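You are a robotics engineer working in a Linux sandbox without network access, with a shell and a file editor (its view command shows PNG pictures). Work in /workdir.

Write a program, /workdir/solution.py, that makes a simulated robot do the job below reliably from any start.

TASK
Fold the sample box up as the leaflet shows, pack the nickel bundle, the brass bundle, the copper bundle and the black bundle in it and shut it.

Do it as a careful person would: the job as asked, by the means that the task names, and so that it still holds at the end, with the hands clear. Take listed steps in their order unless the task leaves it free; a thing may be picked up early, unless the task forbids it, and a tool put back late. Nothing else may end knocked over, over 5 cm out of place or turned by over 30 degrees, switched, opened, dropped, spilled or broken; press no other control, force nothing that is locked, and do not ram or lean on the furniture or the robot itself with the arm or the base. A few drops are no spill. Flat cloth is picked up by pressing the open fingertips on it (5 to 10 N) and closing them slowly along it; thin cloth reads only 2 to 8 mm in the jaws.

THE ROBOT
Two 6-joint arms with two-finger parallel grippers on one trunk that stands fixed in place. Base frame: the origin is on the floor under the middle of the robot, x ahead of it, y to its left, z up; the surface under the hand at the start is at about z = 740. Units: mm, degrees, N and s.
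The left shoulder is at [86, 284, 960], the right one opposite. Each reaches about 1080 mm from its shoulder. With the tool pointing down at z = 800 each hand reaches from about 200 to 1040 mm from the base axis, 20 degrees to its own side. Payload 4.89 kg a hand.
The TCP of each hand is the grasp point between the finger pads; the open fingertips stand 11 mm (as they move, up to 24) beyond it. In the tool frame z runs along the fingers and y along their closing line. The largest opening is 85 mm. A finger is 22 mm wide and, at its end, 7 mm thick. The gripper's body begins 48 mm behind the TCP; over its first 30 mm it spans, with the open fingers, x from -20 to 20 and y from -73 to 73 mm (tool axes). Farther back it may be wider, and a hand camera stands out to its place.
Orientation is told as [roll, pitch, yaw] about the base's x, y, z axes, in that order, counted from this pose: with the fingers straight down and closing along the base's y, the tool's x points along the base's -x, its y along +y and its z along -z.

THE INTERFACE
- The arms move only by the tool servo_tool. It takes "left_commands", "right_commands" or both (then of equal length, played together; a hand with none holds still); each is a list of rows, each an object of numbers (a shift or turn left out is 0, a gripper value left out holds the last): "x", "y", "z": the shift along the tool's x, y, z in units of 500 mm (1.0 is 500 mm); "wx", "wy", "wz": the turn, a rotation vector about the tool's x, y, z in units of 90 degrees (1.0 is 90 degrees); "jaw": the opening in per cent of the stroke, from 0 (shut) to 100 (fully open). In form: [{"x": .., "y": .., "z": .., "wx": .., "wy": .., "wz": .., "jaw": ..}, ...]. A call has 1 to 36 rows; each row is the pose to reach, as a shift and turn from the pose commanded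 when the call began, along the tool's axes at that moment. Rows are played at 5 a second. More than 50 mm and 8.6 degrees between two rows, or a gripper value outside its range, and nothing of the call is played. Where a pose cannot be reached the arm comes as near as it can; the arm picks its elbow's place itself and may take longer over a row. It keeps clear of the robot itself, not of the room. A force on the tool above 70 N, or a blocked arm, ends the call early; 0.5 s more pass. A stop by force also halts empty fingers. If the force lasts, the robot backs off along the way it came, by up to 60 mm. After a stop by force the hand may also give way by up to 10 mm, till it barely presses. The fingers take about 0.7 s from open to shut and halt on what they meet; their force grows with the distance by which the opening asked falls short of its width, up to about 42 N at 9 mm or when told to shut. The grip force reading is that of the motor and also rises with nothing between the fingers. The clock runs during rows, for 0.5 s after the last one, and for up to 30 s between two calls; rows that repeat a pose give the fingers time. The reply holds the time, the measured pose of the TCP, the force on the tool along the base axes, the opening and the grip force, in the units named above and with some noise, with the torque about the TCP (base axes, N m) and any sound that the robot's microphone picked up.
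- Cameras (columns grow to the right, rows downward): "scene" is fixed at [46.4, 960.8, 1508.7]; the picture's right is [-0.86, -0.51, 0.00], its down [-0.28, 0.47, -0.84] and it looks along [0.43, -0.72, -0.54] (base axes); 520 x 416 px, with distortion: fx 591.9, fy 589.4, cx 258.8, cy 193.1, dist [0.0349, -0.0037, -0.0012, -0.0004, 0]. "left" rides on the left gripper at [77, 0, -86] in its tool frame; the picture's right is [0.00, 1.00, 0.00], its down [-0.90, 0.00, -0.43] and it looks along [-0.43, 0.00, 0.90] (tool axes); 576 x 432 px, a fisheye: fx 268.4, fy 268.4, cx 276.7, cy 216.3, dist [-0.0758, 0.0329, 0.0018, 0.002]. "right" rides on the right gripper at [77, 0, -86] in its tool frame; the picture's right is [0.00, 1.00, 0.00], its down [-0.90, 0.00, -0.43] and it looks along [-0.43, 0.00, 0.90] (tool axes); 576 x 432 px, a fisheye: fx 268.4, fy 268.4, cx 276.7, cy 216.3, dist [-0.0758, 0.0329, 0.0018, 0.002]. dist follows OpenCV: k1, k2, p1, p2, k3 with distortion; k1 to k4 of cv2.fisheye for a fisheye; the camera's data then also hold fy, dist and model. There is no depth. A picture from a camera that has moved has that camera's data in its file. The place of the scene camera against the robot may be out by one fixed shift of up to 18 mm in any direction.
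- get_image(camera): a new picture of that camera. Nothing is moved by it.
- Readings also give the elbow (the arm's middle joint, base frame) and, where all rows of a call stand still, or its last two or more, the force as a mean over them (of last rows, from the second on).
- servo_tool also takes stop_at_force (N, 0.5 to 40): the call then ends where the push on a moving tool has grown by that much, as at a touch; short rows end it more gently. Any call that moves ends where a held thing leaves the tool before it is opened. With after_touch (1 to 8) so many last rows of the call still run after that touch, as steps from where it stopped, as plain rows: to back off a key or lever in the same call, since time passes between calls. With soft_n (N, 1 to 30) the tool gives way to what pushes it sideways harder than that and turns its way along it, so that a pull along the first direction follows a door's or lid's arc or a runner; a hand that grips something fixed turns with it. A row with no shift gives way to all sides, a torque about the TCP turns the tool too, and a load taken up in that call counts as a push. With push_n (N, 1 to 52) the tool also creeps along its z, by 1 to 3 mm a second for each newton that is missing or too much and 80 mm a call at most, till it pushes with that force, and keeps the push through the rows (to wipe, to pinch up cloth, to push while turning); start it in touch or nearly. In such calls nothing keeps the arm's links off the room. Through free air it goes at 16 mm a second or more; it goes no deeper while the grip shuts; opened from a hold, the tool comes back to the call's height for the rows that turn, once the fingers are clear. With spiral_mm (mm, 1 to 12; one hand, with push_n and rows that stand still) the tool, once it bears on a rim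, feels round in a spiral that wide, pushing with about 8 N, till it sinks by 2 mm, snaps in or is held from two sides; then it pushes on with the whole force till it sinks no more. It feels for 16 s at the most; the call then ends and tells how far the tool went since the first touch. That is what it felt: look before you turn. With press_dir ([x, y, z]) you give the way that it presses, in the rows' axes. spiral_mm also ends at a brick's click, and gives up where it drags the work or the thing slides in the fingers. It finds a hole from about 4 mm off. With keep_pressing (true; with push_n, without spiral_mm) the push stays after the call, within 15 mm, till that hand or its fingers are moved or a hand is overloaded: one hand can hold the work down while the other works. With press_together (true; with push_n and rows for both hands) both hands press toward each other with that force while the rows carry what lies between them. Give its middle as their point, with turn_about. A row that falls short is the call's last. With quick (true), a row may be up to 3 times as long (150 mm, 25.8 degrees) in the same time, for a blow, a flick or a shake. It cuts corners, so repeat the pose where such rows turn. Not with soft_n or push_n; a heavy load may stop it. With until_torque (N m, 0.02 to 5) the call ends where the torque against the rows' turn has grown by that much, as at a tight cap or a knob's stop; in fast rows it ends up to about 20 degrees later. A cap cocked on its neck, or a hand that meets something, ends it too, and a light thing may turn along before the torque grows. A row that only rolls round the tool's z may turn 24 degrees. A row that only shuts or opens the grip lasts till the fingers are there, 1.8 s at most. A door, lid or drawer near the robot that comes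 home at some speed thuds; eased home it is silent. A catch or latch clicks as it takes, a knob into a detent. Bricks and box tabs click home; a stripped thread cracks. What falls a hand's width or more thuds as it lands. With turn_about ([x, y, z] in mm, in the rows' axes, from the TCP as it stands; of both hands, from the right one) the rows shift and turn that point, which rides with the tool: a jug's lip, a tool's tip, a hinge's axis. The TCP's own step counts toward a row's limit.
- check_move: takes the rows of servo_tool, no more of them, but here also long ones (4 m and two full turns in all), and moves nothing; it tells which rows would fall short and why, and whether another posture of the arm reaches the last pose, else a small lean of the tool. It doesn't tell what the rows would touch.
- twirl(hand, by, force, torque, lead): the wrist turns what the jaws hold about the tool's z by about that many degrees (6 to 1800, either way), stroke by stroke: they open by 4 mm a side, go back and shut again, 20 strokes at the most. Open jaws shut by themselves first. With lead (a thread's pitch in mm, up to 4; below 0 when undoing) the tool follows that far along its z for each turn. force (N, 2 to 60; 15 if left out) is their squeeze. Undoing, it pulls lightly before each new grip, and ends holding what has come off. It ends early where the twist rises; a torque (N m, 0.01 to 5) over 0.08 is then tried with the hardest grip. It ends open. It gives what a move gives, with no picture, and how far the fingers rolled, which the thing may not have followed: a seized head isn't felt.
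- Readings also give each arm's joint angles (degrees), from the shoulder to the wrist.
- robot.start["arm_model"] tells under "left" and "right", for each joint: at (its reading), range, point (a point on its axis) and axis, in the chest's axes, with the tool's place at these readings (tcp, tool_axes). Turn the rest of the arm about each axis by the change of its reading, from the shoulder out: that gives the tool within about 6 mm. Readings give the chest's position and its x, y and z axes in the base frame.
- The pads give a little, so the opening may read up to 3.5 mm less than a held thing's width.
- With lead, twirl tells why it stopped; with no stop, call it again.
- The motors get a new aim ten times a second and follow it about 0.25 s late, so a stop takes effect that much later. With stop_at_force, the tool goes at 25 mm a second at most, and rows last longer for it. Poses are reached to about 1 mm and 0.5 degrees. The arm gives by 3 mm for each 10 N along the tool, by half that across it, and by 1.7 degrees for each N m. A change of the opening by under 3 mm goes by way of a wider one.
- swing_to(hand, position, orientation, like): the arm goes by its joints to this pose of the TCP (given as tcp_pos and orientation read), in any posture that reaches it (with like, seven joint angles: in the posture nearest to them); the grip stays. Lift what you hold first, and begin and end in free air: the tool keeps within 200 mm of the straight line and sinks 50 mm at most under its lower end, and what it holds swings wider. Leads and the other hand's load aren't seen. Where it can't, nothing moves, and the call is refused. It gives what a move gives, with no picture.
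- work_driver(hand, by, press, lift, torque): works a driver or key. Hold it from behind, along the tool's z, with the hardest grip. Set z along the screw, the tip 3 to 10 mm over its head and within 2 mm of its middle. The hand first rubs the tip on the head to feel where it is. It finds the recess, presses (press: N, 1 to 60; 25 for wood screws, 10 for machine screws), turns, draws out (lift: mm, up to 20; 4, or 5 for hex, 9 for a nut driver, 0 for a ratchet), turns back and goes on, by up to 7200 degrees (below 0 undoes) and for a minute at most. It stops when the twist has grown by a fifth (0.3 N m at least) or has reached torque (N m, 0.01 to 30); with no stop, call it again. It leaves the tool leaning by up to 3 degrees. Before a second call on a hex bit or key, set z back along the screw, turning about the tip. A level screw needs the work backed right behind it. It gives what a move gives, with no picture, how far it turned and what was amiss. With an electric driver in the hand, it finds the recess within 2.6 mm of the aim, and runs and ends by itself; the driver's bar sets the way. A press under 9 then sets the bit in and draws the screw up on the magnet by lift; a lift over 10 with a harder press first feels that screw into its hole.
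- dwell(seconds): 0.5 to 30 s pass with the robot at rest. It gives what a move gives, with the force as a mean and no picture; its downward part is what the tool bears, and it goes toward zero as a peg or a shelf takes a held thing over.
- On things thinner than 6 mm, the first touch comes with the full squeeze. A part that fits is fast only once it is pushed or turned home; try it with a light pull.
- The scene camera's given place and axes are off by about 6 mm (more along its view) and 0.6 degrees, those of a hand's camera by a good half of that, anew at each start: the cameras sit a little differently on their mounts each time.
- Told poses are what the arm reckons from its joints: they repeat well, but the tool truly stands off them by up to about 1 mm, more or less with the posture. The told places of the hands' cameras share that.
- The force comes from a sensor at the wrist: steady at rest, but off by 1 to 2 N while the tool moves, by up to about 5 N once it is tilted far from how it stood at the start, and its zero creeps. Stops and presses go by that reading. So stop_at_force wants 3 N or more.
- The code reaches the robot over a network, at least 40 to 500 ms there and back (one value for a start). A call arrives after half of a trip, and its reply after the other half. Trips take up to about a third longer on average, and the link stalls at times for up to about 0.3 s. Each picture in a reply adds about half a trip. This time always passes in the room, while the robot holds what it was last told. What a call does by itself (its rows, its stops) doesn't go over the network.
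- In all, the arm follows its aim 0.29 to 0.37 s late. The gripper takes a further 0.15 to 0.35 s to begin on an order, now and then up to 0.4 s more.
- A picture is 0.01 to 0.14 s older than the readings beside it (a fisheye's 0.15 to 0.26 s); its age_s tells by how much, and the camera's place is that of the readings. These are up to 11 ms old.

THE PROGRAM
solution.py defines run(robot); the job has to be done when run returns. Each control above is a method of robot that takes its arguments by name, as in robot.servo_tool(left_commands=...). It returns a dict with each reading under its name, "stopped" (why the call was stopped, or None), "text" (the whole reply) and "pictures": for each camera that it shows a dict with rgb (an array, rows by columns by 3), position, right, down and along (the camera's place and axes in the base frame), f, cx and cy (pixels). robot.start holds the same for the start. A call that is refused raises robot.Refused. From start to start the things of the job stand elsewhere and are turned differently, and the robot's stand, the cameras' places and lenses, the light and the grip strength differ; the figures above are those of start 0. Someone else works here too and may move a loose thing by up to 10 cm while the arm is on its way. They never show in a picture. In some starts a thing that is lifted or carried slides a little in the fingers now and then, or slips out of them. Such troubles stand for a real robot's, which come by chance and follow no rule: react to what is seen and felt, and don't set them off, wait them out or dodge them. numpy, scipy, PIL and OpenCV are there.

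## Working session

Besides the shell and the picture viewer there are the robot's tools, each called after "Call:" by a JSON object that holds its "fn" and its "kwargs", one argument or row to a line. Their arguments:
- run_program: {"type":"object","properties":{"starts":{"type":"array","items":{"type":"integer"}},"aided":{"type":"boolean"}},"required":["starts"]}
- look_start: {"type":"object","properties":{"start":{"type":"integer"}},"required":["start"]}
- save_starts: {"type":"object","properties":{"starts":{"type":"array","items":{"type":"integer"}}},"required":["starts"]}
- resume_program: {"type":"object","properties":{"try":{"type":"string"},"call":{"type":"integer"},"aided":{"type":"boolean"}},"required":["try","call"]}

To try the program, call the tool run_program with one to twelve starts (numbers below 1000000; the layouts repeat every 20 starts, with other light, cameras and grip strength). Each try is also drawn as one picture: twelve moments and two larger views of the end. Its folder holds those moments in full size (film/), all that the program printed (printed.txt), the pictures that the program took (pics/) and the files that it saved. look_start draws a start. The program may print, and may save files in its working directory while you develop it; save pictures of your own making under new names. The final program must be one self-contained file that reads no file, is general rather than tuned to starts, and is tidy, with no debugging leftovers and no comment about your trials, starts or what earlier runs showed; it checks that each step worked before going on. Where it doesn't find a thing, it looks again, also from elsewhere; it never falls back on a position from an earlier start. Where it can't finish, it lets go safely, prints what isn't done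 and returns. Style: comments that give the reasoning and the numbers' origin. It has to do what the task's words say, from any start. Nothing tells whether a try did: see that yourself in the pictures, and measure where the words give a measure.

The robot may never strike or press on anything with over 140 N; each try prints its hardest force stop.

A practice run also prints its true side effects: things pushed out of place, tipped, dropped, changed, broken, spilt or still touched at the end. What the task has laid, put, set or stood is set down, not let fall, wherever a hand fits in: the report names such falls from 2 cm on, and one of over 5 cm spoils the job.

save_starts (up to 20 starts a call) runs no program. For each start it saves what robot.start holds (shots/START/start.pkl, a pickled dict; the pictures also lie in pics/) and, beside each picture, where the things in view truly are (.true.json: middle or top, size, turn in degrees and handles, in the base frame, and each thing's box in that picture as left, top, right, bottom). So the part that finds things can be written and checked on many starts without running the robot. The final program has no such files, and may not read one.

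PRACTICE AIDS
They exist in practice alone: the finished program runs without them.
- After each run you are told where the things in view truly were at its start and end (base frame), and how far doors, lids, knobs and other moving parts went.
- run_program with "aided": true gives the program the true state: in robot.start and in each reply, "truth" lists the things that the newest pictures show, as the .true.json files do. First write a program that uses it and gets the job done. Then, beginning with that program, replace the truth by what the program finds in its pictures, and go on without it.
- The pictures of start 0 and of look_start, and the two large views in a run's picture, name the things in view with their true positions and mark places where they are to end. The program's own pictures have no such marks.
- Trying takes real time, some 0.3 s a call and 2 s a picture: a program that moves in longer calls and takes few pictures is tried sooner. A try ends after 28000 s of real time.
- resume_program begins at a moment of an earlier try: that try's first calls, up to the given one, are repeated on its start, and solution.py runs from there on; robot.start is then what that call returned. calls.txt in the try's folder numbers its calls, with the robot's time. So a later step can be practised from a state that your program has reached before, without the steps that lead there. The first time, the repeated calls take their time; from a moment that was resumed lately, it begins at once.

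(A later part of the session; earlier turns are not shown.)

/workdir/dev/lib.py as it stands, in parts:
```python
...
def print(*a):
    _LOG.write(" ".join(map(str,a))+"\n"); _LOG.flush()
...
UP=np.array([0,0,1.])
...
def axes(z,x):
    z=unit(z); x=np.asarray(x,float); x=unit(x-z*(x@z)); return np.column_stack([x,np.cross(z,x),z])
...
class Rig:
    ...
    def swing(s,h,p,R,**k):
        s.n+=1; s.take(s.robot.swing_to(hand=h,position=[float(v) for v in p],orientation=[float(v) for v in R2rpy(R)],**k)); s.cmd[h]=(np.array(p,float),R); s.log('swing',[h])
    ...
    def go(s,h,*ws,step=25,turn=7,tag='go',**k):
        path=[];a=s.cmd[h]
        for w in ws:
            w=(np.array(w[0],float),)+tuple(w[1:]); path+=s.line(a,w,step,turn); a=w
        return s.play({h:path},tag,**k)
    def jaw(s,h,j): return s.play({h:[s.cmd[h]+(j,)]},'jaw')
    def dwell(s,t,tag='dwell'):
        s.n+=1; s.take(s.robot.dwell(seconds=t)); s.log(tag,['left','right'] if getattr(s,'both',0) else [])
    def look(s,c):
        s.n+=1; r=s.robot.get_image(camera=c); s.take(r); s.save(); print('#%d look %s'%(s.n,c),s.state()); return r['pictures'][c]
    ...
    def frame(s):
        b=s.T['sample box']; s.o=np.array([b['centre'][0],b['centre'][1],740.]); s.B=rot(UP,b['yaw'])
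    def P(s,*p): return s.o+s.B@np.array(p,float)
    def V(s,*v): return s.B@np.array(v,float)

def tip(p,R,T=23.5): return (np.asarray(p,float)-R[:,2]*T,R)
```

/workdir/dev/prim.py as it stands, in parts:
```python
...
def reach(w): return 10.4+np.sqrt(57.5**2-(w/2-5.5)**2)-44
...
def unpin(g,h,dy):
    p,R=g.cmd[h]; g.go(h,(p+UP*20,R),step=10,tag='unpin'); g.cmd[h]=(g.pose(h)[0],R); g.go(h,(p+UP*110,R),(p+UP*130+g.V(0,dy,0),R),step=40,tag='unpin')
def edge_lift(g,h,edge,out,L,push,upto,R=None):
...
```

View /workdir/pics/leaf011.png

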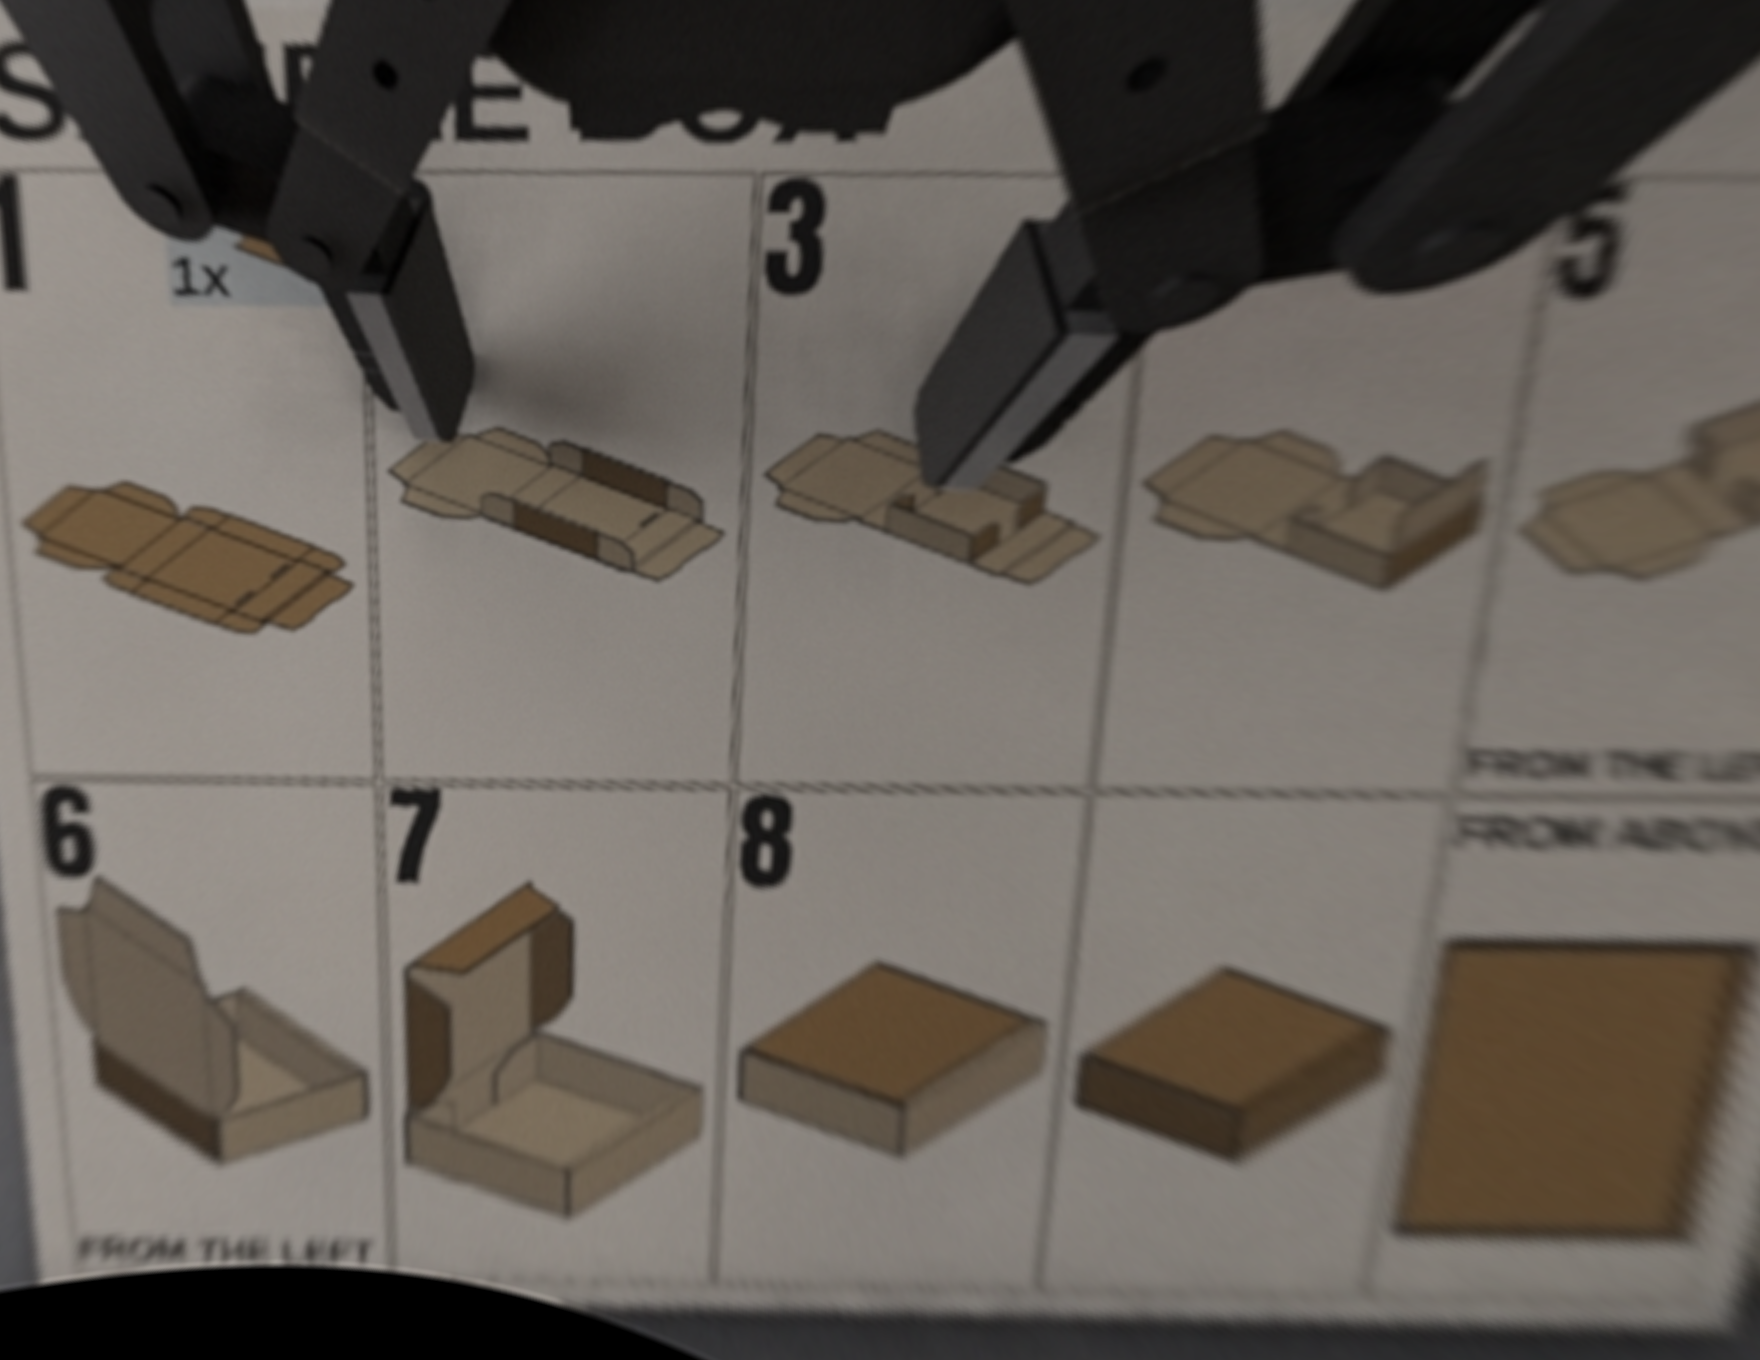

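View /workdir/pics/t.png

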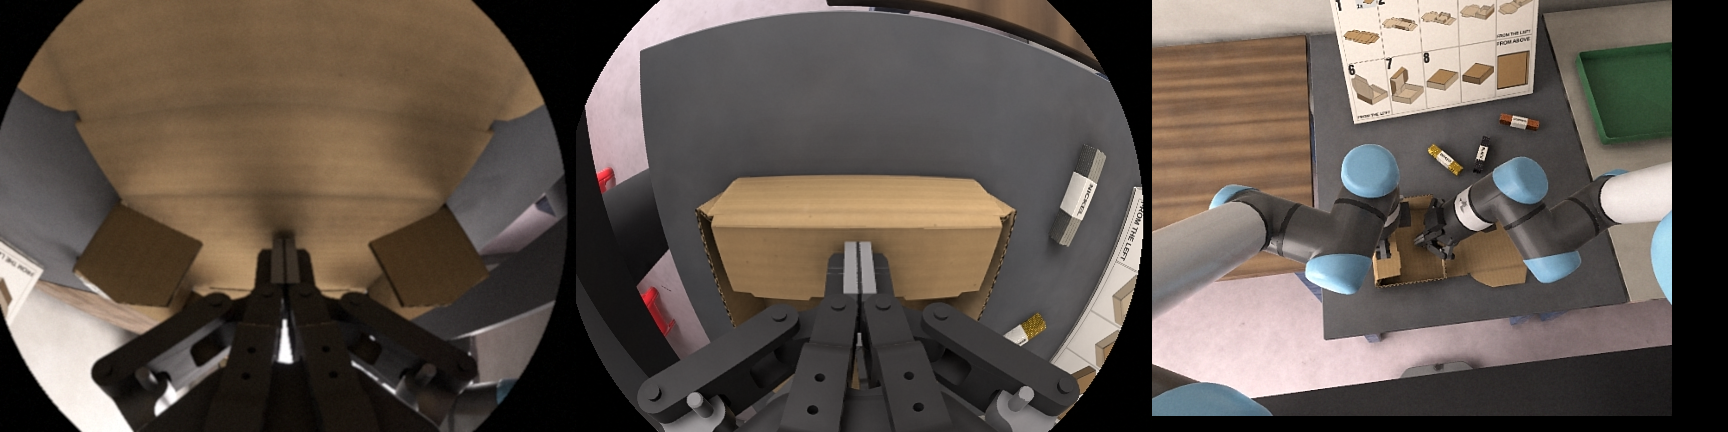

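```bash
cd /workdir/dev; cat >> prim.py <<'EOF'
def nudge(g,h,s,y,sy,x=72,hold=1):
    R=axes(-UP,g.V(0,sy,0))
    W=lambda x,z:tip(g.P(s*(x+7),y,z),R)
    g.quiet=1
    g.swing(h,*W(108,110))
    g.go(h,W(108,29))
    g.quiet=0
    g.go(h,W(x,29),step=6,tag='nudge')
    g.dwell(hold)
    g.go(h,W(100,29),W(100,110),step=15,tag='rel')
def tips(g,A,B,sx=1,X=0):
    A=np.array(A,float);B=np.array(B,float); d=B-A; w=np.linalg.norm(d); d/=w; c=(A+B)/2
    R=axes(g.V(0,d[1],-d[0]),g.V(sx,0,0))
    return tip(g.P(X,*c),R,reach(w))+(w/85*100,)
EOF
cat > e6.py <<'EOF'
def run(robot):
    g=Rig(robot); g.frame()
    h='left'
    nudge(g,h,1,-30,-1); nudge(g,h,-1,-30,-1)
    dm=edge_lift(g,h,g.P(0,-160,0),g.V(0,-1,0),46,13,45)
    R=g.cmd[h][1]
    W=lambda y,z:tip(g.P(0,y-11,z),R)
    for y,z in ((-138,33),(-128,34),(-118,35),(-108,34),(-98,30),(-91,23),(-87,15)):
        g.go(h,W(y,z),step=4,tag='%d,%d'%(y,z))
    g.dwell(4); g.look('left')
    g.go(h,W(-100,35),W(-135,45),step=8,tag='rel')
    g.look('left'); g.look('right')
EOF
./mk -r 013 55 prim.py e6.py
```

```text
(no output)
```

Call:
{"fn": "resume_program", "kwargs": {
  "try": "runs/013_start14",
  "call": 55,
  "aided": true
}}

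```text
start 14: the program ran to its end; ended at 196 s after 28 calls; force stops 0; side effects: sample box is still touched; picture: runs/016_start14/film.png
truly, at the start (base frame, mm): sample box middle [409.0, 65.0, 741.0], turned -180.0 degrees; nickel bundle middle [597.0, 134.0, 749.0], turned 169.0 degrees; sample box inside top [409.0, 64.0, 743.0], turned -180.0 degrees; brass bundle middle [594.0, -41.0, 749.0], turned 129.0 degrees; copper bundle middle [669.0, -220.0, 749.0], turned 159.0 degrees; black bundle middle [597.0, -122.0, 749.0], turned 66.0 degrees; sample box left front ear middle [507.0, 158.0, 741.0], turned to -0.0 degrees (shut 90.0, open 0.0); box leaflet middle [825.0, -53.0, 873.0], turned -85.0 degrees; green tray middle [710.0, -510.0, 755.0], turned -90.0 degrees; sample box inner wall middle [409.0, 205.0, 741.0], turned to 0.0 degrees (shut 90.0, open 0.0); sample box left lid wing middle [497.0, -114.0, 741.0], turned to 0.0 degrees (shut 90.0, open 0.0); sample box left side middle [507.0, 65.0, 741.0], turned to 0.0 degrees (shut 90.0, open 0.0); sample box wall top middle [409.0, 181.0, 741.0], turned to -0.0 degrees (shut 90.0, open 0.0); sample box front wall middle [409.0, 156.0, 741.0], turned to -0.0 degrees (shut 90.0, open 0.0); sample box lid flap middle [409.0, -192.0, 741.0], turned to 0.0 degrees (shut 90.0, open 0.0); sample box left back ear middle [507.0, -25.0, 741.0], turned to 0.0 degrees (shut 90.0, open 0.0)
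truly, at the end (base frame, mm): sample box middle [411.0, 65.0, 741.0], turned -178.0 degrees; nickel bundle middle [597.0, 134.0, 749.0], turned 169.0 degrees; sample box inside top [411.0, 63.0, 743.0], turned -178.0 degrees; brass bundle middle [594.0, -41.0, 749.0], turned 129.0 degrees; copper bundle middle [669.0, -220.0, 749.0], turned 159.0 degrees; black bundle middle [597.0, -122.0, 749.0], turned 66.0 degrees; sample box inner wall middle [406.0, 182.0, 764.0], turned to 85.0 degrees (shut 90.0, open 0.0); sample box back wall middle [415.0, -26.0, 742.0], turned to 0.6 degrees (shut 90.0, open 0.0); sample box left back ear middle [470.0, 1.0, 767.0], turned to 89.1 degrees (shut 90.0, open 0.0); sample box right back ear middle [357.0, -4.0, 767.0], turned to 87.6 degrees (shut 90.0, open 0.0); sample box wall top middle [406.0, 181.0, 743.0], turned to 8.2 degrees (shut 90.0, open 0.0); sample box front wall middle [407.0, 156.0, 742.0], turned to 0.6 degrees (shut 90.0, open 0.0); sample box right side middle [330.0, 62.0, 763.0], turned to 78.6 degrees (shut 90.0, open 0.0); sample box left side middle [492.0, 69.0, 763.0], turned to 79.0 degrees (shut 90.0, open 0.0); sample box left front ear middle [462.0, 134.0, 768.0], turned to 88.2 degrees (shut 90.0, open 0.0); sample box right front ear middle [354.0, 129.0, 768.0], turned to 89.1 degrees (shut 90.0, open 0.0)
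truly, parts that move: sample box left front ear turns from 90 (shut) to 0 (open) degrees: -0 at the start, -0 to 88.2 on the way, 88.2 at the end; sample box inner wall turns from 90 (shut) to 0 (open) degrees: 0 at the start, 0 to 145.8 on the way, 85 at the end; sample box left lid wing turns from 90 (shut) to 0 (open) degrees: 0 at the start, 0 to 0 on the way, 0 at the end; sample box left side turns from 90 (shut) to 0 (open) degrees: 0 at the start, 0 to 92.1 on the way, 79 at the end; sample box wall top turns from 90 (shut) to 0 (open) degrees: -0 at the start, -0 to 22.2 on the way, 8.2 at the end; sample box front wall turns from 90 (shut) to 0 (open) degrees: -0 at the start, -0.4 to 0.6 on the way, 0.6 at the end; sample box lid flap turns from 90 (shut) to 0 (open) degrees: 0 at the start, 0 to 0 on the way, 0 at the end; sample box left back ear turns from 90 (shut) to 0 (open) degrees: 0 at the start, 0 to 89.1 on the way, 89.1 at the end
```

```bash
cd /workdir; ./L
```

```text
/workdir/runs/016_start14/
#58 152s/10 nudge | L e(4.8,-1.0,0.9) F(17.2,-3.2,3.7) j0 | LS=68 RS=92 LFE=88 RFE=89 LBE=89 RBE=88 box=416,66,741,y179,t0  
#59 154s/13 dwell | box=417,66,741,y179,t0  
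#60 157s/17 rel | L e(-0.3,-0.3,-0.5) F(0.4,0.4,-1.0) j0 | RS=79  
#63 162s/25 nudge | L e(-7.1,-2.1,2.1) F(-20.5,-4.1,1.6) j0 | LS=92 BW=1 LID=-1 box=410,66,741,y-178,t0  
#64 164s/29 dwell | box=409,66,741,y-178,t0  
#65 166s/35 rel | L e(0.3,-0.4,0.4) F(0.5,1.1,-0.8) j0 | LS=79  
edge z 0.5 f 13.4 at -1.2 cmd -4.2 1
#71 177s/55 lift | L e(-1.3,-3.6,1.4) F(-0.1,-11.5,5.1) j0 | WT=22 IW=22 box=411,65,741,y-178,t0  
#72 178s/58 -138,33 | L e(-1.3,-3.6,3.6) F(0.6,-13.3,11.5) j0 | WT=21 IW=34  
#73 180s/60 -128,34 | L e(-1.5,-1.9,7.1) F(1.7,-9.8,21.0) j0 | WT=7 IW=67  
#74 181s/62 -118,35 | L e(-1.7,0.0,7.7) F(0.1,-2.9,20.9) j0 | WT=4 IW=87  
#75 183s/64 -108,34 | L e(-2.0,1.7,6.8) F(0.5,2.9,18.9) j0 | IW=104  
#76 184s/67 -98,30 | L e(-2.3,3.0,5.8) F(-0.6,6.2,14.4) j0 | WT=5 IW=121  
#77 186s/69 -91,23 | L e(-0.6,-0.5,0.5) F(-1.1,-2.4,1.6) j0 | WT=16 IW=130  
#78 187s/72 -87,15 | L e(-0.7,-0.1,0.4) F(1.2,-1.4,2.4) j0 | IW=146  
#79 192s/78 dwell |   
#80 look left 
#81 195s/82 rel | L e(-0.4,0.3,-0.2) F(0.6,0.9,-0.3) j0 | FW=1 WT=8 IW=85  
#82 look left 
#83 look right 
```

```bash
cd /workdir/dev; cat > e7.py <<'EOF'
def run(robot):
    g=Rig(robot); g.frame()
    h='left'
    dm=edge_lift(g,h,g.P(0,-120.5,0),g.V(0,-1,0),51,12,50)
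    R=g.cmd[h][1]
    W=lambda y,z:tip(g.P(0,y-11,z),R)
    g.go(h,W(-130,36),W(-125,15),step=10,tag='rel')
    for y,z in ((-100,15),(-85,22),(-75,25),(-70,25)):
        g.go(h,W(y,z),step=4,tag='%d,%d'%(y,z))
    g.dwell(4); g.look('right')
    g.go(h,W(-120,25),W(-125,100),step=12,tag='rel')
    g.look('left'); g.look('right')
EOF
./mk -r 016 83 prim.py e7.py
```

```text
(no output)
```

Call:
{"fn": "resume_program", "kwargs": {
  "try": "runs/016_start14",
  "call": 83,
  "aided": true
}}

```text
start 14: the program ran to its end; ended at 225 s after 16 calls; force stops 0; side effects: sample box is still touched; picture: runs/017_start14/film.png
truly, at the start (base frame, mm): sample box middle [409.0, 65.0, 741.0], turned -180.0 degrees; nickel bundle middle [597.0, 134.0, 749.0], turned 169.0 degrees; sample box inside top [409.0, 64.0, 743.0], turned -180.0 degrees; brass bundle middle [594.0, -41.0, 749.0], turned 129.0 degrees; copper bundle middle [669.0, -220.0, 749.0], turned 159.0 degrees; black bundle middle [597.0, -122.0, 749.0], turned 66.0 degrees; sample box left front ear middle [507.0, 158.0, 741.0], turned to -0.0 degrees (shut 90.0, open 0.0); box leaflet middle [825.0, -53.0, 873.0], turned -85.0 degrees; green tray middle [710.0, -510.0, 755.0], turned -90.0 degrees; sample box inner wall middle [409.0, 205.0, 741.0], turned to 0.0 degrees (shut 90.0, open 0.0); sample box left lid wing middle [497.0, -114.0, 741.0], turned to 0.0 degrees (shut 90.0, open 0.0); sample box left side middle [507.0, 65.0, 741.0], turned to 0.0 degrees (shut 90.0, open 0.0); sample box wall top middle [409.0, 181.0, 741.0], turned to -0.0 degrees (shut 90.0, open 0.0); sample box front wall middle [409.0, 156.0, 741.0], turned to -0.0 degrees (shut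 90.0, open 0.0); sample box lid flap middle [409.0, -192.0, 741.0], turned to 0.0 degrees (shut 90.0, open 0.0); sample box left back ear middle [507.0, -25.0, 741.0], turned to 0.0 degrees (shut 90.0, open 0.0)
truly, at the end (base frame, mm): sample box middle [412.0, 63.0, 741.0], turned -178.0 degrees; nickel bundle middle [597.0, 134.0, 749.0], turned 169.0 degrees; sample box inside top [412.0, 61.0, 743.0], turned -178.0 degrees; brass bundle middle [594.0, -41.0, 749.0], turned 129.0 degrees; copper bundle middle [669.0, -220.0, 749.0], turned 159.0 degrees; black bundle middle [597.0, -122.0, 749.0], turned 66.0 degrees; sample box back wall middle [416.0, -28.0, 742.0], turned to 0.6 degrees (shut 90.0, open 0.0); sample box left back ear middle [472.0, -1.0, 767.0], turned to 89.0 degrees (shut 90.0, open 0.0); sample box right back ear middle [358.0, -6.0, 767.0], turned to 87.5 degrees (shut 90.0, open 0.0); sample box inner wall middle [409.0, 148.0, 792.0], turned to 85.0 degrees (shut 90.0, open 0.0); sample box right side middle [332.0, 59.0, 763.0], turned to 78.6 degrees (shut 90.0, open 0.0); sample box left side middle [493.0, 66.0, 763.0], turned to 79.0 degrees (shut 90.0, open 0.0); sample box wall top middle [408.0, 163.0, 776.0], turned to 8.1 degrees (shut 90.0, open 0.0); sample box right front ear middle [355.0, 127.0, 768.0], turned to 89.1 degrees (shut 90.0, open 0.0); sample box left front ear middle [463.0, 132.0, 768.0], turned to 88.2 degrees (shut 90.0, open 0.0); sample box front wall middle [409.0, 146.0, 758.0], turned to 48.0 degrees (shut 90.0, open 0.0)
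truly, parts that move: sample box left front ear turns from 90 (shut) to 0 (open) degrees: -0 at the start, -0 to 88.6 on the way, 88.2 at the end; sample box inner wall turns from 90 (shut) to 0 (open) degrees: 0 at the start, 0 to 145.8 on the way, 85 at the end; sample box left lid wing turns from 90 (shut) to 0 (open) degrees: 0 at the start, 0 to 0 on the way, 0 at the end; sample box left side turns from 90 (shut) to 0 (open) degrees: 0 at the start, 0 to 92.1 on the way, 79 at the end; sample box wall top turns from 90 (shut) to 0 (open) degrees: -0 at the start, -0 to 22.2 on the way, 8.1 at the end; sample box front wall turns from 90 (shut) to 0 (open) degrees: -0 at the start, -0.4 to 86 on the way, 48 at the end; sample box lid flap turns from 90 (shut) to 0 (open) degrees: 0 at the start, 0 to 0 on the way, 0 at the end; sample box left back ear turns from 90 (shut) to 0 (open) degrees: 0 at the start, 0 to 89.1 on the way, 89 at the end
```

```bash
cd /workdir; ./L; ./M
```

```text
/workdir/runs/017_start14/
edge z 0.5 f 12.6 at -0.6 cmd -4.6 1
#89 206s/113 lift | L e(-0.3,-1.9,1.3) F(-0.6,-6.9,4.1) j0 | LS=79 RS=79 LFE=88 RFE=89 LBE=89 RBE=88 FW=50 WT=10 IW=85 BW=1 box=411,65,741,y-178,t0  
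#90 208s/117 rel | L e(0.3,-0.1,-0.3) F(0.3,0.6,0.8) j0 | FW=21 WT=8  
#91 211s/121 -100,15 | L e(-0.7,-9.7,4.3) F(0.2,-33.9,15.8) j0 | FW=26 box=412,62,741,y-178,t0  
#92 213s/125 -85,22 | L e(-0.2,-1.1,0.2) F(-0.2,-3.9,1.6) j0 | FW=66 box=412,61,741,y-178,t0  
#93 214s/127 -75,25 | L e(-0.0,-0.6,0.2) F(-1.1,-3.0,0.4) j0 | FW=79  
#94 215s/129 -70,25 | L e(0.5,-0.9,-0.2) F(0.2,-2.7,1.5) j0 | FW=85 box=412,62,741,y-178,t0  
#95 220s/135 dwell | LFE=89 FW=86  
#96 look right 
#97 224s/143 rel | L e(0.3,-0.3,0.2) F(0.7,0.1,-0.6) j0 | LFE=88 FW=48 box=412,63,741,y-178,t0  
#98 look left 
#99 look right 
111_right.png
126_right.png
128_left.png
129_right.png
```

```bash
cd /workdir/dev; cat > e8.py <<'EOF'
def run(robot):
    g=Rig(robot); g.frame()
    h='left'
    c,s=np.cos(np.radians(40)),np.sin(np.radians(40))
    W=lambda y,z,w=65:tips(g,(y,z),(y+w*c,z+w*s))
    g.jaw(h,65/85*100)
    g.swing(h,*W(-150,85)[:2])
    g.go(h,W(-94,18),step=15)
    g.go(h,W(-80,21),step=4,tag='a')
    g.go(h,W(-71,22),step=4,tag='b')
    g.look('left')
    for dl,hy,hz,az in ((5,-68,51.4,22),(20,-67.5,51,21),(35,-67,50.5,20),(50,-66,50,18),(65,-65,49,17),(78,-63.5,47,16),(90,-62,44.5,14.5)):
        t=np.radians(dl); B=np.array([hy,hz])+30*np.array([np.cos(t),-np.sin(t)])+1.5*np.array([np.sin(t),np.cos(t)])
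        g.go(h,tips(g,(-70.5,az),B),step=5,tag='d%d'%dl)
        if dl in(50,90): g.look('left')
    g.jaw(h,0); g.dwell(1)
    p,R=g.cmd[h]
    g.go(h,(p-UP*4,R),step=2,tag='down')
    g.go(h,(p-UP*8,R),step=2,tag='down')
    g.look('left'); g.look('right')
    g.jaw(h,40)
    g.go(h,(p+UP*60,R),step=15,tag='up')
    g.look('left'); g.look('right')
EOF
./mk -r 017 99 prim.py e8.py
```

```text
(no output)
```

Call:
{"fn": "resume_program", "kwargs": {
  "try": "runs/017_start14",
  "call": 99,
  "aided": true
}}

```text
start 14: the program ran to its end; ended at 259 s after 25 calls; force stops 0; side effects: sample box is still touched; picture: runs/018_start14/film.png
truly, at the start (base frame, mm): sample box middle [409.0, 65.0, 741.0], turned -180.0 degrees; nickel bundle middle [597.0, 134.0, 749.0], turned 169.0 degrees; sample box inside top [409.0, 64.0, 743.0], turned -180.0 degrees; brass bundle middle [594.0, -41.0, 749.0], turned 129.0 degrees; copper bundle middle [669.0, -220.0, 749.0], turned 159.0 degrees; black bundle middle [597.0, -122.0, 749.0], turned 66.0 degrees; sample box left front ear middle [507.0, 158.0, 741.0], turned to -0.0 degrees (shut 90.0, open 0.0); box leaflet middle [825.0, -53.0, 873.0], turned -85.0 degrees; green tray middle [710.0, -510.0, 755.0], turned -90.0 degrees; sample box inner wall middle [409.0, 205.0, 741.0], turned to 0.0 degrees (shut 90.0, open 0.0); sample box left lid wing middle [497.0, -114.0, 741.0], turned to 0.0 degrees (shut 90.0, open 0.0); sample box left side middle [507.0, 65.0, 741.0], turned to 0.0 degrees (shut 90.0, open 0.0); sample box wall top middle [409.0, 181.0, 741.0], turned to -0.0 degrees (shut 90.0, open 0.0); sample box front wall middle [409.0, 156.0, 741.0], turned to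 -0.0 degrees (shut 90.0, open 0.0); sample box lid flap middle [409.0, -192.0, 741.0], turned to 0.0 degrees (shut 90.0, open 0.0); sample box left back ear middle [507.0, -25.0, 741.0], turned to 0.0 degrees (shut 90.0, open 0.0)
truly, at the end (base frame, mm): sample box middle [413.0, 64.0, 741.0], turned -178.0 degrees; nickel bundle middle [597.0, 134.0, 749.0], turned 169.0 degrees; sample box inside top [413.0, 62.0, 743.0], turned -178.0 degrees; brass bundle middle [594.0, -41.0, 749.0], turned 129.0 degrees; copper bundle middle [669.0, -220.0, 749.0], turned 159.0 degrees; black bundle middle [597.0, -122.0, 749.0], turned 66.0 degrees; sample box inner wall middle [410.0, 140.0, 788.0], turned to 82.0 degrees (shut 90.0, open 0.0); sample box back wall middle [417.0, -27.0, 742.0], turned to 0.6 degrees (shut 90.0, open 0.0); sample box left back ear middle [471.0, 0.0, 766.0], turned to 89.0 degrees (shut 90.0, open 0.0); sample box right back ear middle [360.0, -5.0, 766.0], turned to 87.5 degrees (shut 90.0, open 0.0); sample box wall top middle [409.0, 160.0, 779.0], turned to 31.3 degrees (shut 90.0, open 0.0); sample box front wall middle [409.0, 147.0, 759.0], turned to 51.8 degrees (shut 90.0, open 0.0); sample box right side middle [333.0, 61.0, 763.0], turned to 80.8 degrees (shut 90.0, open 0.0); sample box left side middle [493.0, 67.0, 763.0], turned to 81.0 degrees (shut 90.0, open 0.0); sample box right front ear middle [357.0, 129.0, 767.0], turned to 86.0 degrees (shut 90.0, open 0.0); sample box left front ear middle [463.0, 134.0, 767.0], turned to 85.6 degrees (shut 90.0, open 0.0)
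truly, parts that move: sample box left front ear turns from 90 (shut) to 0 (open) degrees: -0 at the start, -0 to 90.7 on the way, 85.6 at the end; sample box inner wall turns from 90 (shut) to 0 (open) degrees: 0 at the start, 0 to 123.1 on the way, 82 at the end; sample box left lid wing turns from 90 (shut) to 0 (open) degrees: 0 at the start, 0 to 0 on the way, 0 at the end; sample box left side turns from 90 (shut) to 0 (open) degrees: 0 at the start, 0 to 87.5 on the way, 81 at the end; sample box wall top turns from 90 (shut) to 0 (open) degrees: -0 at the start, -0 to 59.1 on the way, 31.3 at the end; sample box front wall turns from 90 (shut) to 0 (open) degrees: -0 at the start, -0 to 90.7 on the way, 51.8 at the end; sample box lid flap turns from 90 (shut) to 0 (open) degrees: 0 at the start, 0 to 0 on the way, 0 at the end; sample box left back ear turns from 90 (shut) to 0 (open) degrees: 0 at the start, 0 to 89.1 on the way, 89 at the end
```

```bash
cd /workdir; ./L; ./M
```

```text
/workdir/runs/018_start14/
#100 226s/63 jaw | L e(0.3,-0.5,-0.4) F(0.1,-0.0,0.1) j65 | LS=79 RS=79 LFE=88 RFE=89 LBE=89 RBE=88 FW=48 WT=8 IW=85 BW=1 box=412,63,741,y-178,t0  
#101 229s/67 swing | L e(-0.4,0.4,0.1) F(-0.3,-1.3,0.9) j65 |   
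#102 231s/71 go | L e(-0.3,0.6,0.5) F(-0.8,-1.1,1.3) j65 |   
#103 232s/74 a | L e(0.3,-0.1,0.1) F(-0.5,-3.7,1.4) j65 | FW=64  
#104 234s/77 b | L e(0.2,-1.5,0.8) F(-0.5,-6.1,2.9) j66 | FW=82  
#105 look left 
#106 236s/83 d5 | L e(-0.5,-0.4,0.8) F(-0.6,-3.7,2.3) j44 | LS=78 RS=78 LFE=89 FW=87 IW=86 box=413,64,741,y-178,t0  
#107 238s/87 d20 | L e(-0.1,-0.3,2.0) F(-1.8,-2.1,5.5) j40 | LS=79 RS=80 RFE=90 WT=5 IW=100  
#108 239s/90 d35 | L e(-0.2,-0.3,2.8) F(-1.3,-2.3,7.9) j31 | LS=81 RS=82 LFE=91 RFE=91 FW=91 WT=11 IW=109  
#109 241s/94 d50 | L e(-0.1,0.1,4.8) F(1.7,-0.5,13.7) j29 | LS=82 LFE=90 RFE=90 FW=89 WT=17 IW=112  
#110 look left LS=83 RS=83
#111 243s/100 d65 | L e(-0.4,1.9,5.2) F(3.8,3.0,14.2) j25 | LS=84 RS=84 FW=90 WT=22 IW=117  
#112 244s/103 d78 | L e(-0.4,2.0,6.0) F(3.7,3.3,15.9) j21 | LS=85 RS=85 WT=31 IW=119  
#113 246s/107 d90 | L e(-0.2,0.7,4.9) F(1.4,-1.3,12.3) j13 | LS=87 RS=87 WT=46 IW=123  
#114 look left WT=48
#115 248s/113 jaw | L e(-0.4,-1.1,3.4) F(0.7,-5.9,9.3) j9 | FW=91 WT=57 IW=122  
#116 249s/116 dwell | WT=58 IW=121  
#117 251s/119 down | L e(-0.4,-1.1,7.2) F(3.9,-6.5,20.1) j9 | LS=88 RS=88  
#118 252s/121 down | L e(-0.4,-1.1,11.1) F(6.1,-8.2,30.8) j9 | WT=59 IW=120  
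#119 look left 
#120 look right 
#121 256s/131 jaw | L e(-0.0,-0.9,11.7) F(0.2,1.4,1.1) j34 | LS=87 RS=87 LFE=89 RFE=89 FW=88 WT=42 IW=111  
#122 258s/135 up | L e(-0.1,0.1,0.2) F(0.7,0.4,-0.5) j34 | LS=81 RS=81 LFE=86 RFE=86 FW=52 WT=31 IW=82  
#123 look left 
#124 look right 
131_right.png
138_left.png
143_left.png
148_left.png
153_left.png
154_right.png
157_left.png
158_right.png
```

View /workdir/pics/t.png

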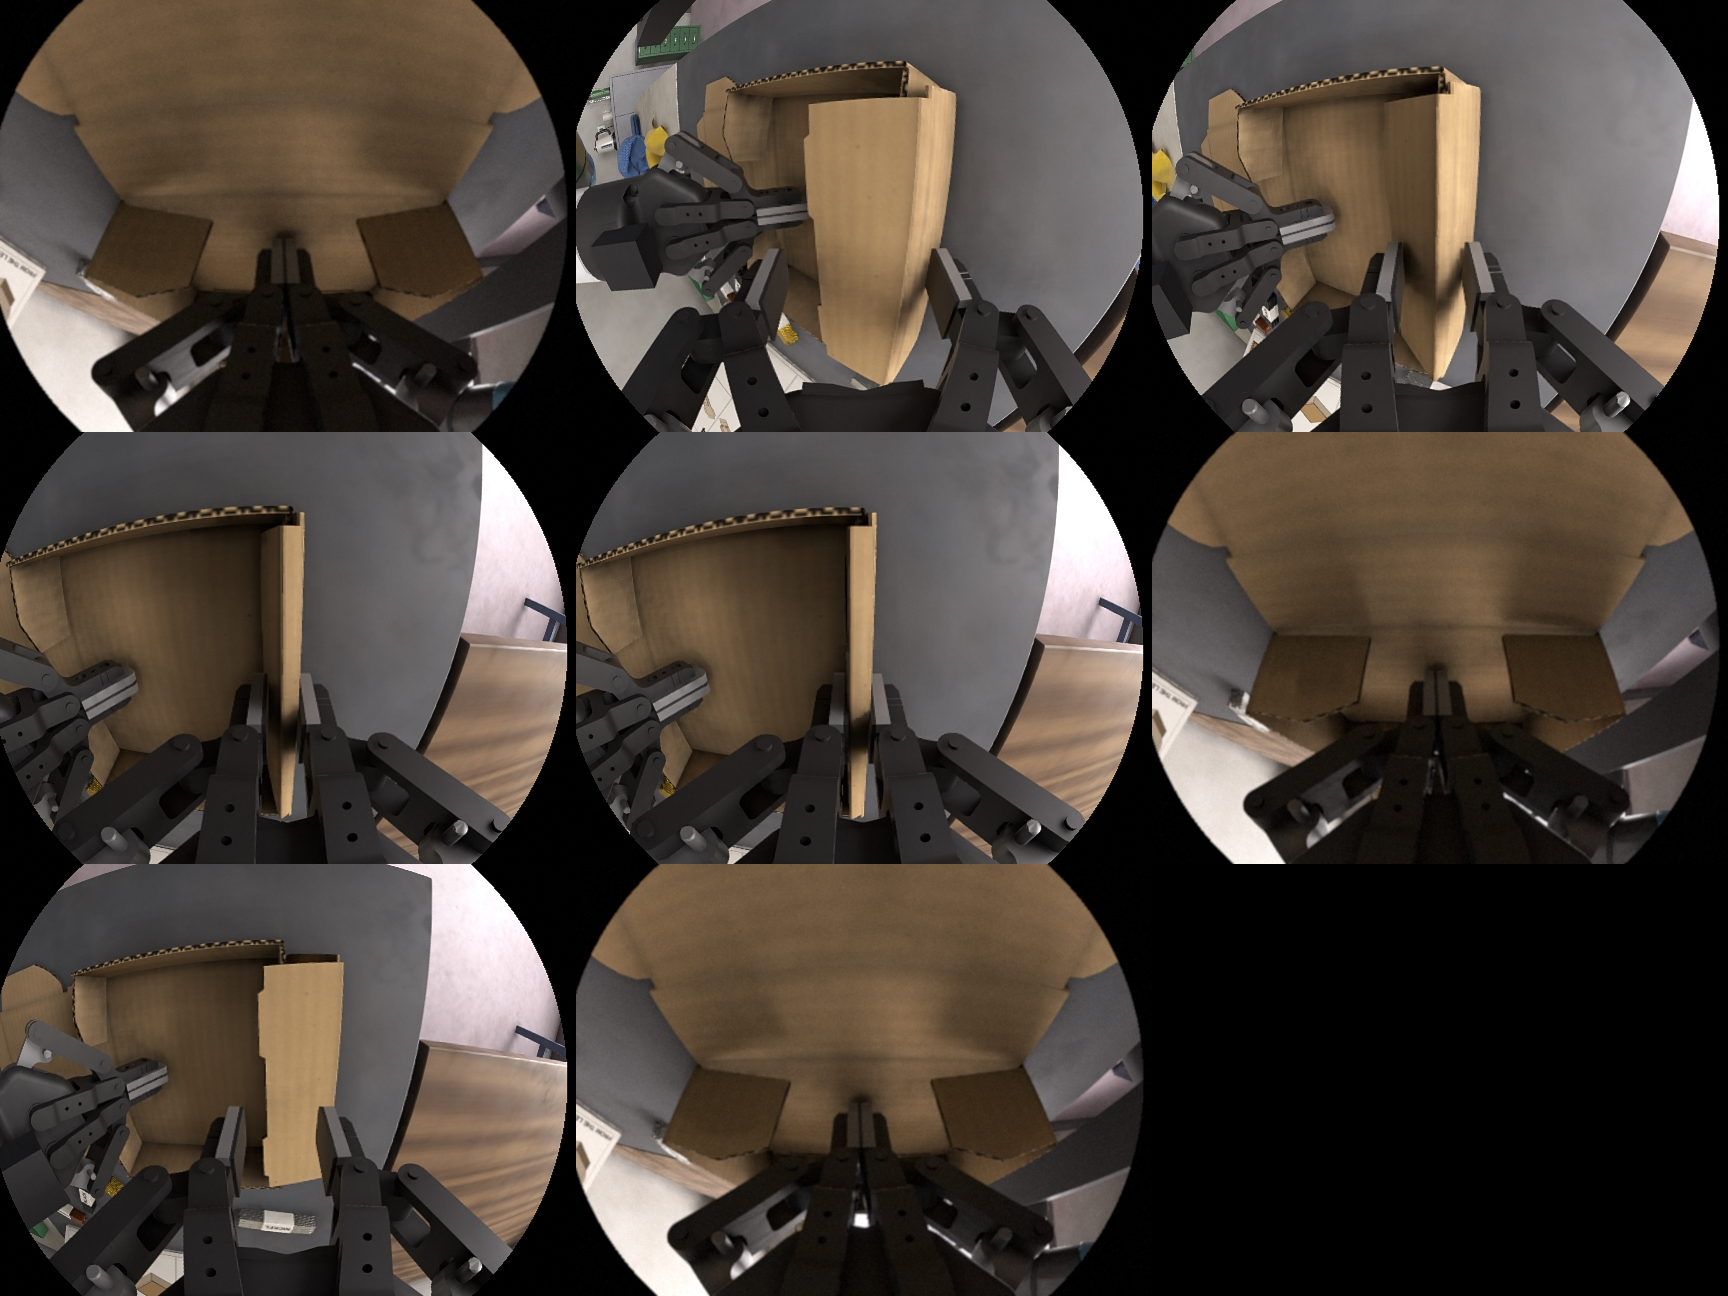

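```bash
cd /workdir/dev; cat > e9.py <<'EOF'
def run(robot):
    g=Rig(robot); g.frame()
    h='left'; X=38
    c,s=np.cos(np.radians(40)),np.sin(np.radians(40))
    W=lambda y,z,w=65:tips(g,(y,z),(y+w*c,z+w*s),1,X)
    g.jaw(h,65/85*100)
    g.swing(h,*W(-150,85)[:2])
    g.go(h,W(-94,18),step=15)
    g.go(h,W(-80,21),W(-70,22),step=4,tag='b')
    path=[]
    for dl,hy,hz,az in ((5,-68,51.4,22),(20,-67.5,51,21),(35,-67,50.5,20),(50,-66,50,19),(65,-65,50,19),(78,-63.5,49,19),(90,-62,48,18)):
        t=np.radians(dl); B=np.array([hy,hz])+30*np.array([np.cos(t),-np.sin(t)])+1.5*np.array([np.sin(t),np.cos(t)])
        path+=[tips(g,(-70.5,az),B,1,X)]
    g.go(h,*path,step=5,tag='roll')
    g.jaw(h,0)
    g.both=1
    unpin(g,'right',0)
    R=axes(g.V(0.3,-0.45,-1),g.V(-1,0,0))
    g.swing('right',*tip(g.P(-45,-65,85),R))
    g.look('left'); g.look('right'); g.look('scene')
    g.go('right',tip(g.P(-45,-65,60),R))
    g.go('right',tip(g.P(-45,-65,44),R),step=3,stop_at_force=5)
    p=g.cmd['right'][0]
    for d in (4,8,12): g.go('right',(p-UP*d,R),step=2,tag='d%d'%d)
    g.jaw(h,9)
    g.go('right',(p-UP*16,R),step=2,tag='d16')
    print(g.r['text'])
    g.jaw(h,30)
    g.go('right',(p+UP*30,R),(p+UP*60+g.V(0,100,0),R),step=15,tag='up')
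    p,R=g.cmd[h]
    g.go(h,(p+UP*60,R),step=15,tag='up')
    g.look('left'); g.look('right')
EOF
./mk -r 017 99 prim.py e9.py
```

```text
(no output)
```

Call:
{"fn": "resume_program", "kwargs": {
  "try": "runs/017_start14",
  "call": 99,
  "aided": true
}}

```text
start 14: the program ran to its end; ended at 264 s after 24 calls; force stops 0; side effects: none; picture: runs/019_start14/film.png
truly, at the start (base frame, mm): sample box middle [409.0, 65.0, 741.0], turned -180.0 degrees; nickel bundle middle [597.0, 134.0, 749.0], turned 169.0 degrees; sample box inside top [409.0, 64.0, 743.0], turned -180.0 degrees; brass bundle middle [594.0, -41.0, 749.0], turned 129.0 degrees; copper bundle middle [669.0, -220.0, 749.0], turned 159.0 degrees; black bundle middle [597.0, -122.0, 749.0], turned 66.0 degrees; sample box left front ear middle [507.0, 158.0, 741.0], turned to -0.0 degrees (shut 90.0, open 0.0); box leaflet middle [825.0, -53.0, 873.0], turned -85.0 degrees; green tray middle [710.0, -510.0, 755.0], turned -90.0 degrees; sample box inner wall middle [409.0, 205.0, 741.0], turned to 0.0 degrees (shut 90.0, open 0.0); sample box left lid wing middle [497.0, -114.0, 741.0], turned to 0.0 degrees (shut 90.0, open 0.0); sample box left side middle [507.0, 65.0, 741.0], turned to 0.0 degrees (shut 90.0, open 0.0); sample box wall top middle [409.0, 181.0, 741.0], turned to -0.0 degrees (shut 90.0, open 0.0); sample box front wall middle [409.0, 156.0, 741.0], turned to -0.0 degrees (shut 90.0, open 0.0); sample box lid flap middle [409.0, -192.0, 741.0], turned to 0.0 degrees (shut 90.0, open 0.0); sample box left back ear middle [507.0, -25.0, 741.0], turned to 0.0 degrees (shut 90.0, open 0.0)
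truly, at the end (base frame, mm): sample box middle [414.0, 46.0, 741.0], turned -177.0 degrees; nickel bundle middle [597.0, 134.0, 749.0], turned 169.0 degrees; sample box inside top [414.0, 44.0, 743.0], turned -177.0 degrees; brass bundle middle [594.0, -41.0, 749.0], turned 129.0 degrees; copper bundle middle [669.0, -220.0, 749.0], turned 159.0 degrees; black bundle middle [597.0, -122.0, 749.0], turned 66.0 degrees; sample box inner wall middle [410.0, 121.0, 787.0], turned to 80.6 degrees (shut 90.0, open 0.0); sample box wall top middle [408.0, 142.0, 779.0], turned to 33.4 degrees (shut 90.0, open 0.0); sample box right front ear middle [357.0, 111.0, 767.0], turned to 85.4 degrees (shut 90.0, open 0.0); sample box front wall middle [409.0, 128.0, 759.0], turned to 52.2 degrees (shut 90.0, open 0.0); sample box left back ear middle [473.0, -17.0, 766.0], turned to 88.8 degrees (shut 90.0, open 0.0); sample box left side middle [493.0, 51.0, 763.0], turned to 82.0 degrees (shut 90.0, open 0.0); sample box left front ear middle [463.0, 117.0, 767.0], turned to 85.2 degrees (shut 90.0, open 0.0); sample box right side middle [335.0, 42.0, 763.0], turned to 81.9 degrees (shut 90.0, open 0.0); sample box back wall middle [419.0, -44.0, 742.0], turned to 0.2 degrees (shut 90.0, open 0.0); sample box right back ear middle [363.0, -24.0, 766.0], turned to 87.3 degrees (shut 90.0, open 0.0)
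truly, parts that move: sample box left front ear turns from 90 (shut) to 0 (open) degrees: -0 at the start, -0 to 90 on the way, 85.2 at the end; sample box inner wall turns from 90 (shut) to 0 (open) degrees: 0 at the start, 0 to 126.8 on the way, 80.6 at the end; sample box left lid wing turns from 90 (shut) to 0 (open) degrees: 0 at the start, 0 to 0.2 on the way, 0.2 at the end; sample box left side turns from 90 (shut) to 0 (open) degrees: 0 at the start, 0 to 88.1 on the way, 82 at the end; sample box wall top turns from 90 (shut) to 0 (open) degrees: -0 at the start, -0 to 71.4 on the way, 33.4 at the end; sample box front wall turns from 90 (shut) to 0 (open) degrees: -0 at the start, -0 to 90.7 on the way, 52.2 at the end; sample box lid flap turns from 90 (shut) to 0 (open) degrees: 0 at the start, 0 to 0 on the way, 0 at the end; sample box left back ear turns from 90 (shut) to 0 (open) degrees: 0 at the start, 0 to 89 on the way, 88.8 at the end
```

```bash
cd /workdir; ./L; ./M
```

```text
/workdir/runs/019_start14/
#100 226s/4 jaw | L e(0.6,-0.4,-0.3) F(0.1,-0.0,0.1) j65 | LS=79 RS=79 LFE=88 RFE=89 LBE=89 RBE=88 FW=48 WT=8 IW=85 BW=1 box=412,63,741,y-178,t0  
#101 229s/7 swing | L e(-0.1,0.3,0.1) F(-0.7,-1.4,0.5) j65 |   
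#102 231s/10 go | L e(-0.4,-0.2,0.7) F(-0.7,-0.9,1.2) j65 |   
#103 233s/13 b | L e(-0.6,-1.0,0.8) F(-1.8,-5.4,2.7) j66 | FW=86  
#104 236s/18 roll | L e(-1.5,0.3,13.3) F(1.6,-5.7,7.2) j24 | LS=82 RS=82 LFE=90 RFE=90 FW=89 WT=17 IW=112 box=413,64,741,y-178,t0 STOP in row 11 (left hand): the held thing left the tool; the comma 
#105 238s/21 jaw | L e(0.1,-0.9,-0.2) F(2.3,-6.0,6.3) j21 | LS=84 RS=84 FW=90 WT=16 IW=118  
#106 239s/23 unpin | L e(-0.9,0.1,-0.5) F(1.0,-2.1,6.1) j20 | R e(-0.2,0.2,-13.8) F(-1.2,1.7,0.0) j0 | WT=17 IW=122 BW=0 box=413,61,742,y-178,t0  
#107 241s/27 unpin | L e(-0.5,-0.1,-0.9) F(-0.3,-1.5,3.1) j17 | R e(-0.4,0.0,0.3) F(-1.3,1.4,-0.1) j0 | LS=86 RS=86 WT=21 IW=127 BW=-1 box=413,58,747,y-178,t4  
#108 244s/30 swing | R e(-0.6,0.1,-0.2) F(-0.4,2.0,0.9) j0 | WT=33 IW=126 box=413,54,758,y-178,t14  
#109 look left WT=34 box=413,54,759,y-178,t14
#110 look right WT=35 box=413,53,760,y-178,t15
#111 look scene LS=87 RS=87 IW=125 LID=-1
#112 246s/37 go | L e(-0.6,0.4,-1.9) F(0.2,-0.3,-0.1) j13 | R e(-0.6,-0.0,-0.3) F(-1.0,1.5,0.7) j0 | WT=37  
#113 248s/40 go | L e(-0.6,0.1,-2.3) F(0.2,-1.0,0.0) j13 | R e(-0.8,0.2,8.6) F(-1.0,2.2,1.5) j0 | WT=39 STOP in row 5 (right hand): the force on the tool changed by as muc 
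#114 249s/41 d4 | L e(-0.5,-0.3,-2.4) F(-0.3,-1.5,-1.4) j12 | R e(0.2,-0.2,3.2) F(0.9,2.3,8.7) j0 | FW=91 WT=41 box=413,53,761,y-178,t16  
#115 251s/43 d8 | L e(-0.7,-0.5,-2.7) F(-1.8,-2.5,-2.1) j12 | R e(-0.2,-0.6,6.6) F(2.7,3.2,16.0) j0 | WT=44 IW=124 box=414,53,762,y-177,t17  
#116 252s/46 d12 | L e(-0.9,-1.0,-3.1) F(-2.4,-4.7,-4.1) j10 | R e(-0.0,-0.1,9.9) F(2.6,4.8,24.1) j0 | WT=52 box=414,53,762,y-177,t18  
#117 255s/50 jaw | L e(-1.0,-1.7,-4.0) F(-1.8,-2.0,0.4) j10 | R e(-0.3,-1.2,8.9) F(1.4,1.6,20.8) j0 | LS=88 RS=88 WT=58 IW=120 box=415,53,765,y-177,t20  
#118 256s/52 d16 | L e(-1.0,-1.7,-4.5) F(-2.0,-1.9,0.5) j10 | R e(-0.1,-1.7,12.1) F(2.0,-0.1,27.5) j0 | WT=61 IW=119 box=416,53,767,y-176,t22  
time_s: 256.2
left_tcp_pos: [374.1, 128.6, 790.7]
left_orientation: [-15.5, -0.2, 3.1]
left_contact_force: [1.9, 2.0, 0.5]
left_moment: [-0.1, -0.05, 0.13]
left_opening: 10.5
left_grasp_force: 7.6
left_joint angles: [15.8, 13.8, 0.0, 142.2, 161.3, 75.4, 19.5]
left_elbow: [156.0, 386.0, 1373.0]
right_tcp_pos: [462.0, 122.0, 809.4]
right_orientation: [-25.7, -13.3, -171.3]
right_contact_force: [-2.0, 0.0, 27.5]
right_moment: [0.41, -0.01, 0.05]
right_opening: 0.0
right_grasp_force: 22.3
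right_joint angles: [31.6, 36.8, 0.0, 98.1, 133.4, 61.3, -154.4]
right_elbow: [272.8, -281.2, 1300.0]
right joints allow a turn about the tool's z of: [330.0, -20.0]
chest position: [-0.4, 0.0, 959.9]
chest axes: [[1.0, 0.0, 0.0004], [0.0, 1.0, 0.0], [-0.0004, 0.0, 1.0]]
#119 258s/54 jaw | L e(-0.8,-1.6,-3.4) F(0.4,-0.1,-0.2) j26 | R e(-0.1,-2.8,11.0) F(3.3,-3.8,24.8) j0 | FW=89 WT=71 IW=103 box=416,54,769,y-176,t24  
#120 261s/59 up | L e(-1.1,-1.5,-3.2) F(0.2,0.1,1.8) j26 | R e(1.0,-0.4,0.1) F(-1.2,1.8,0.4) j0 | LS=87 RS=87 LFE=89 RFE=89 FW=87 WT=46 IW=98 BW=0 LID=0 box=415,61,741,y-176,t0  
#121 263s/62 up | L e(-0.1,0.0,-2.4) F(0.1,-0.7,-0.3) j26 | R e(0.8,-0.6,0.0) F(-0.7,1.4,0.9) j0 | LS=82 RS=82 LFE=85 RFE=85 RBE=87 FW=52 WT=33 IW=81 box=414,46,741,y-177,t0  
#122 look left 
#123 look right 
132_right.png
143_left.png
144_right.png
145_scene.png
157_left.png
158_right.png
```

```bash
cd /workdir/dev; python3 - <<'EOF'
s=open('e9.py').read()
s=s.replace("""        path+=[tips(g,(-70.5,az),B,1,X)]
    g.go(h,*path,step=5,tag='roll')
""","""        for i in range(2):
            if g.go(h,tips(g,(-70.5,az),B,1,X),step=5,tag='roll%d'%dl): break
""")
s=s.replace("R=axes(g.V(0.3,-0.45,-1),g.V(-1,0,0))","R=axes(g.V(0.3,-0.3,-1),g.V(-1,0,0))")
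s=s.replace("    print(g.r['text'])\n","")
open('e9.py','w').write(s)
EOF
./mk -r 017 99 prim.py e9.py
```

```text
(no output)
```

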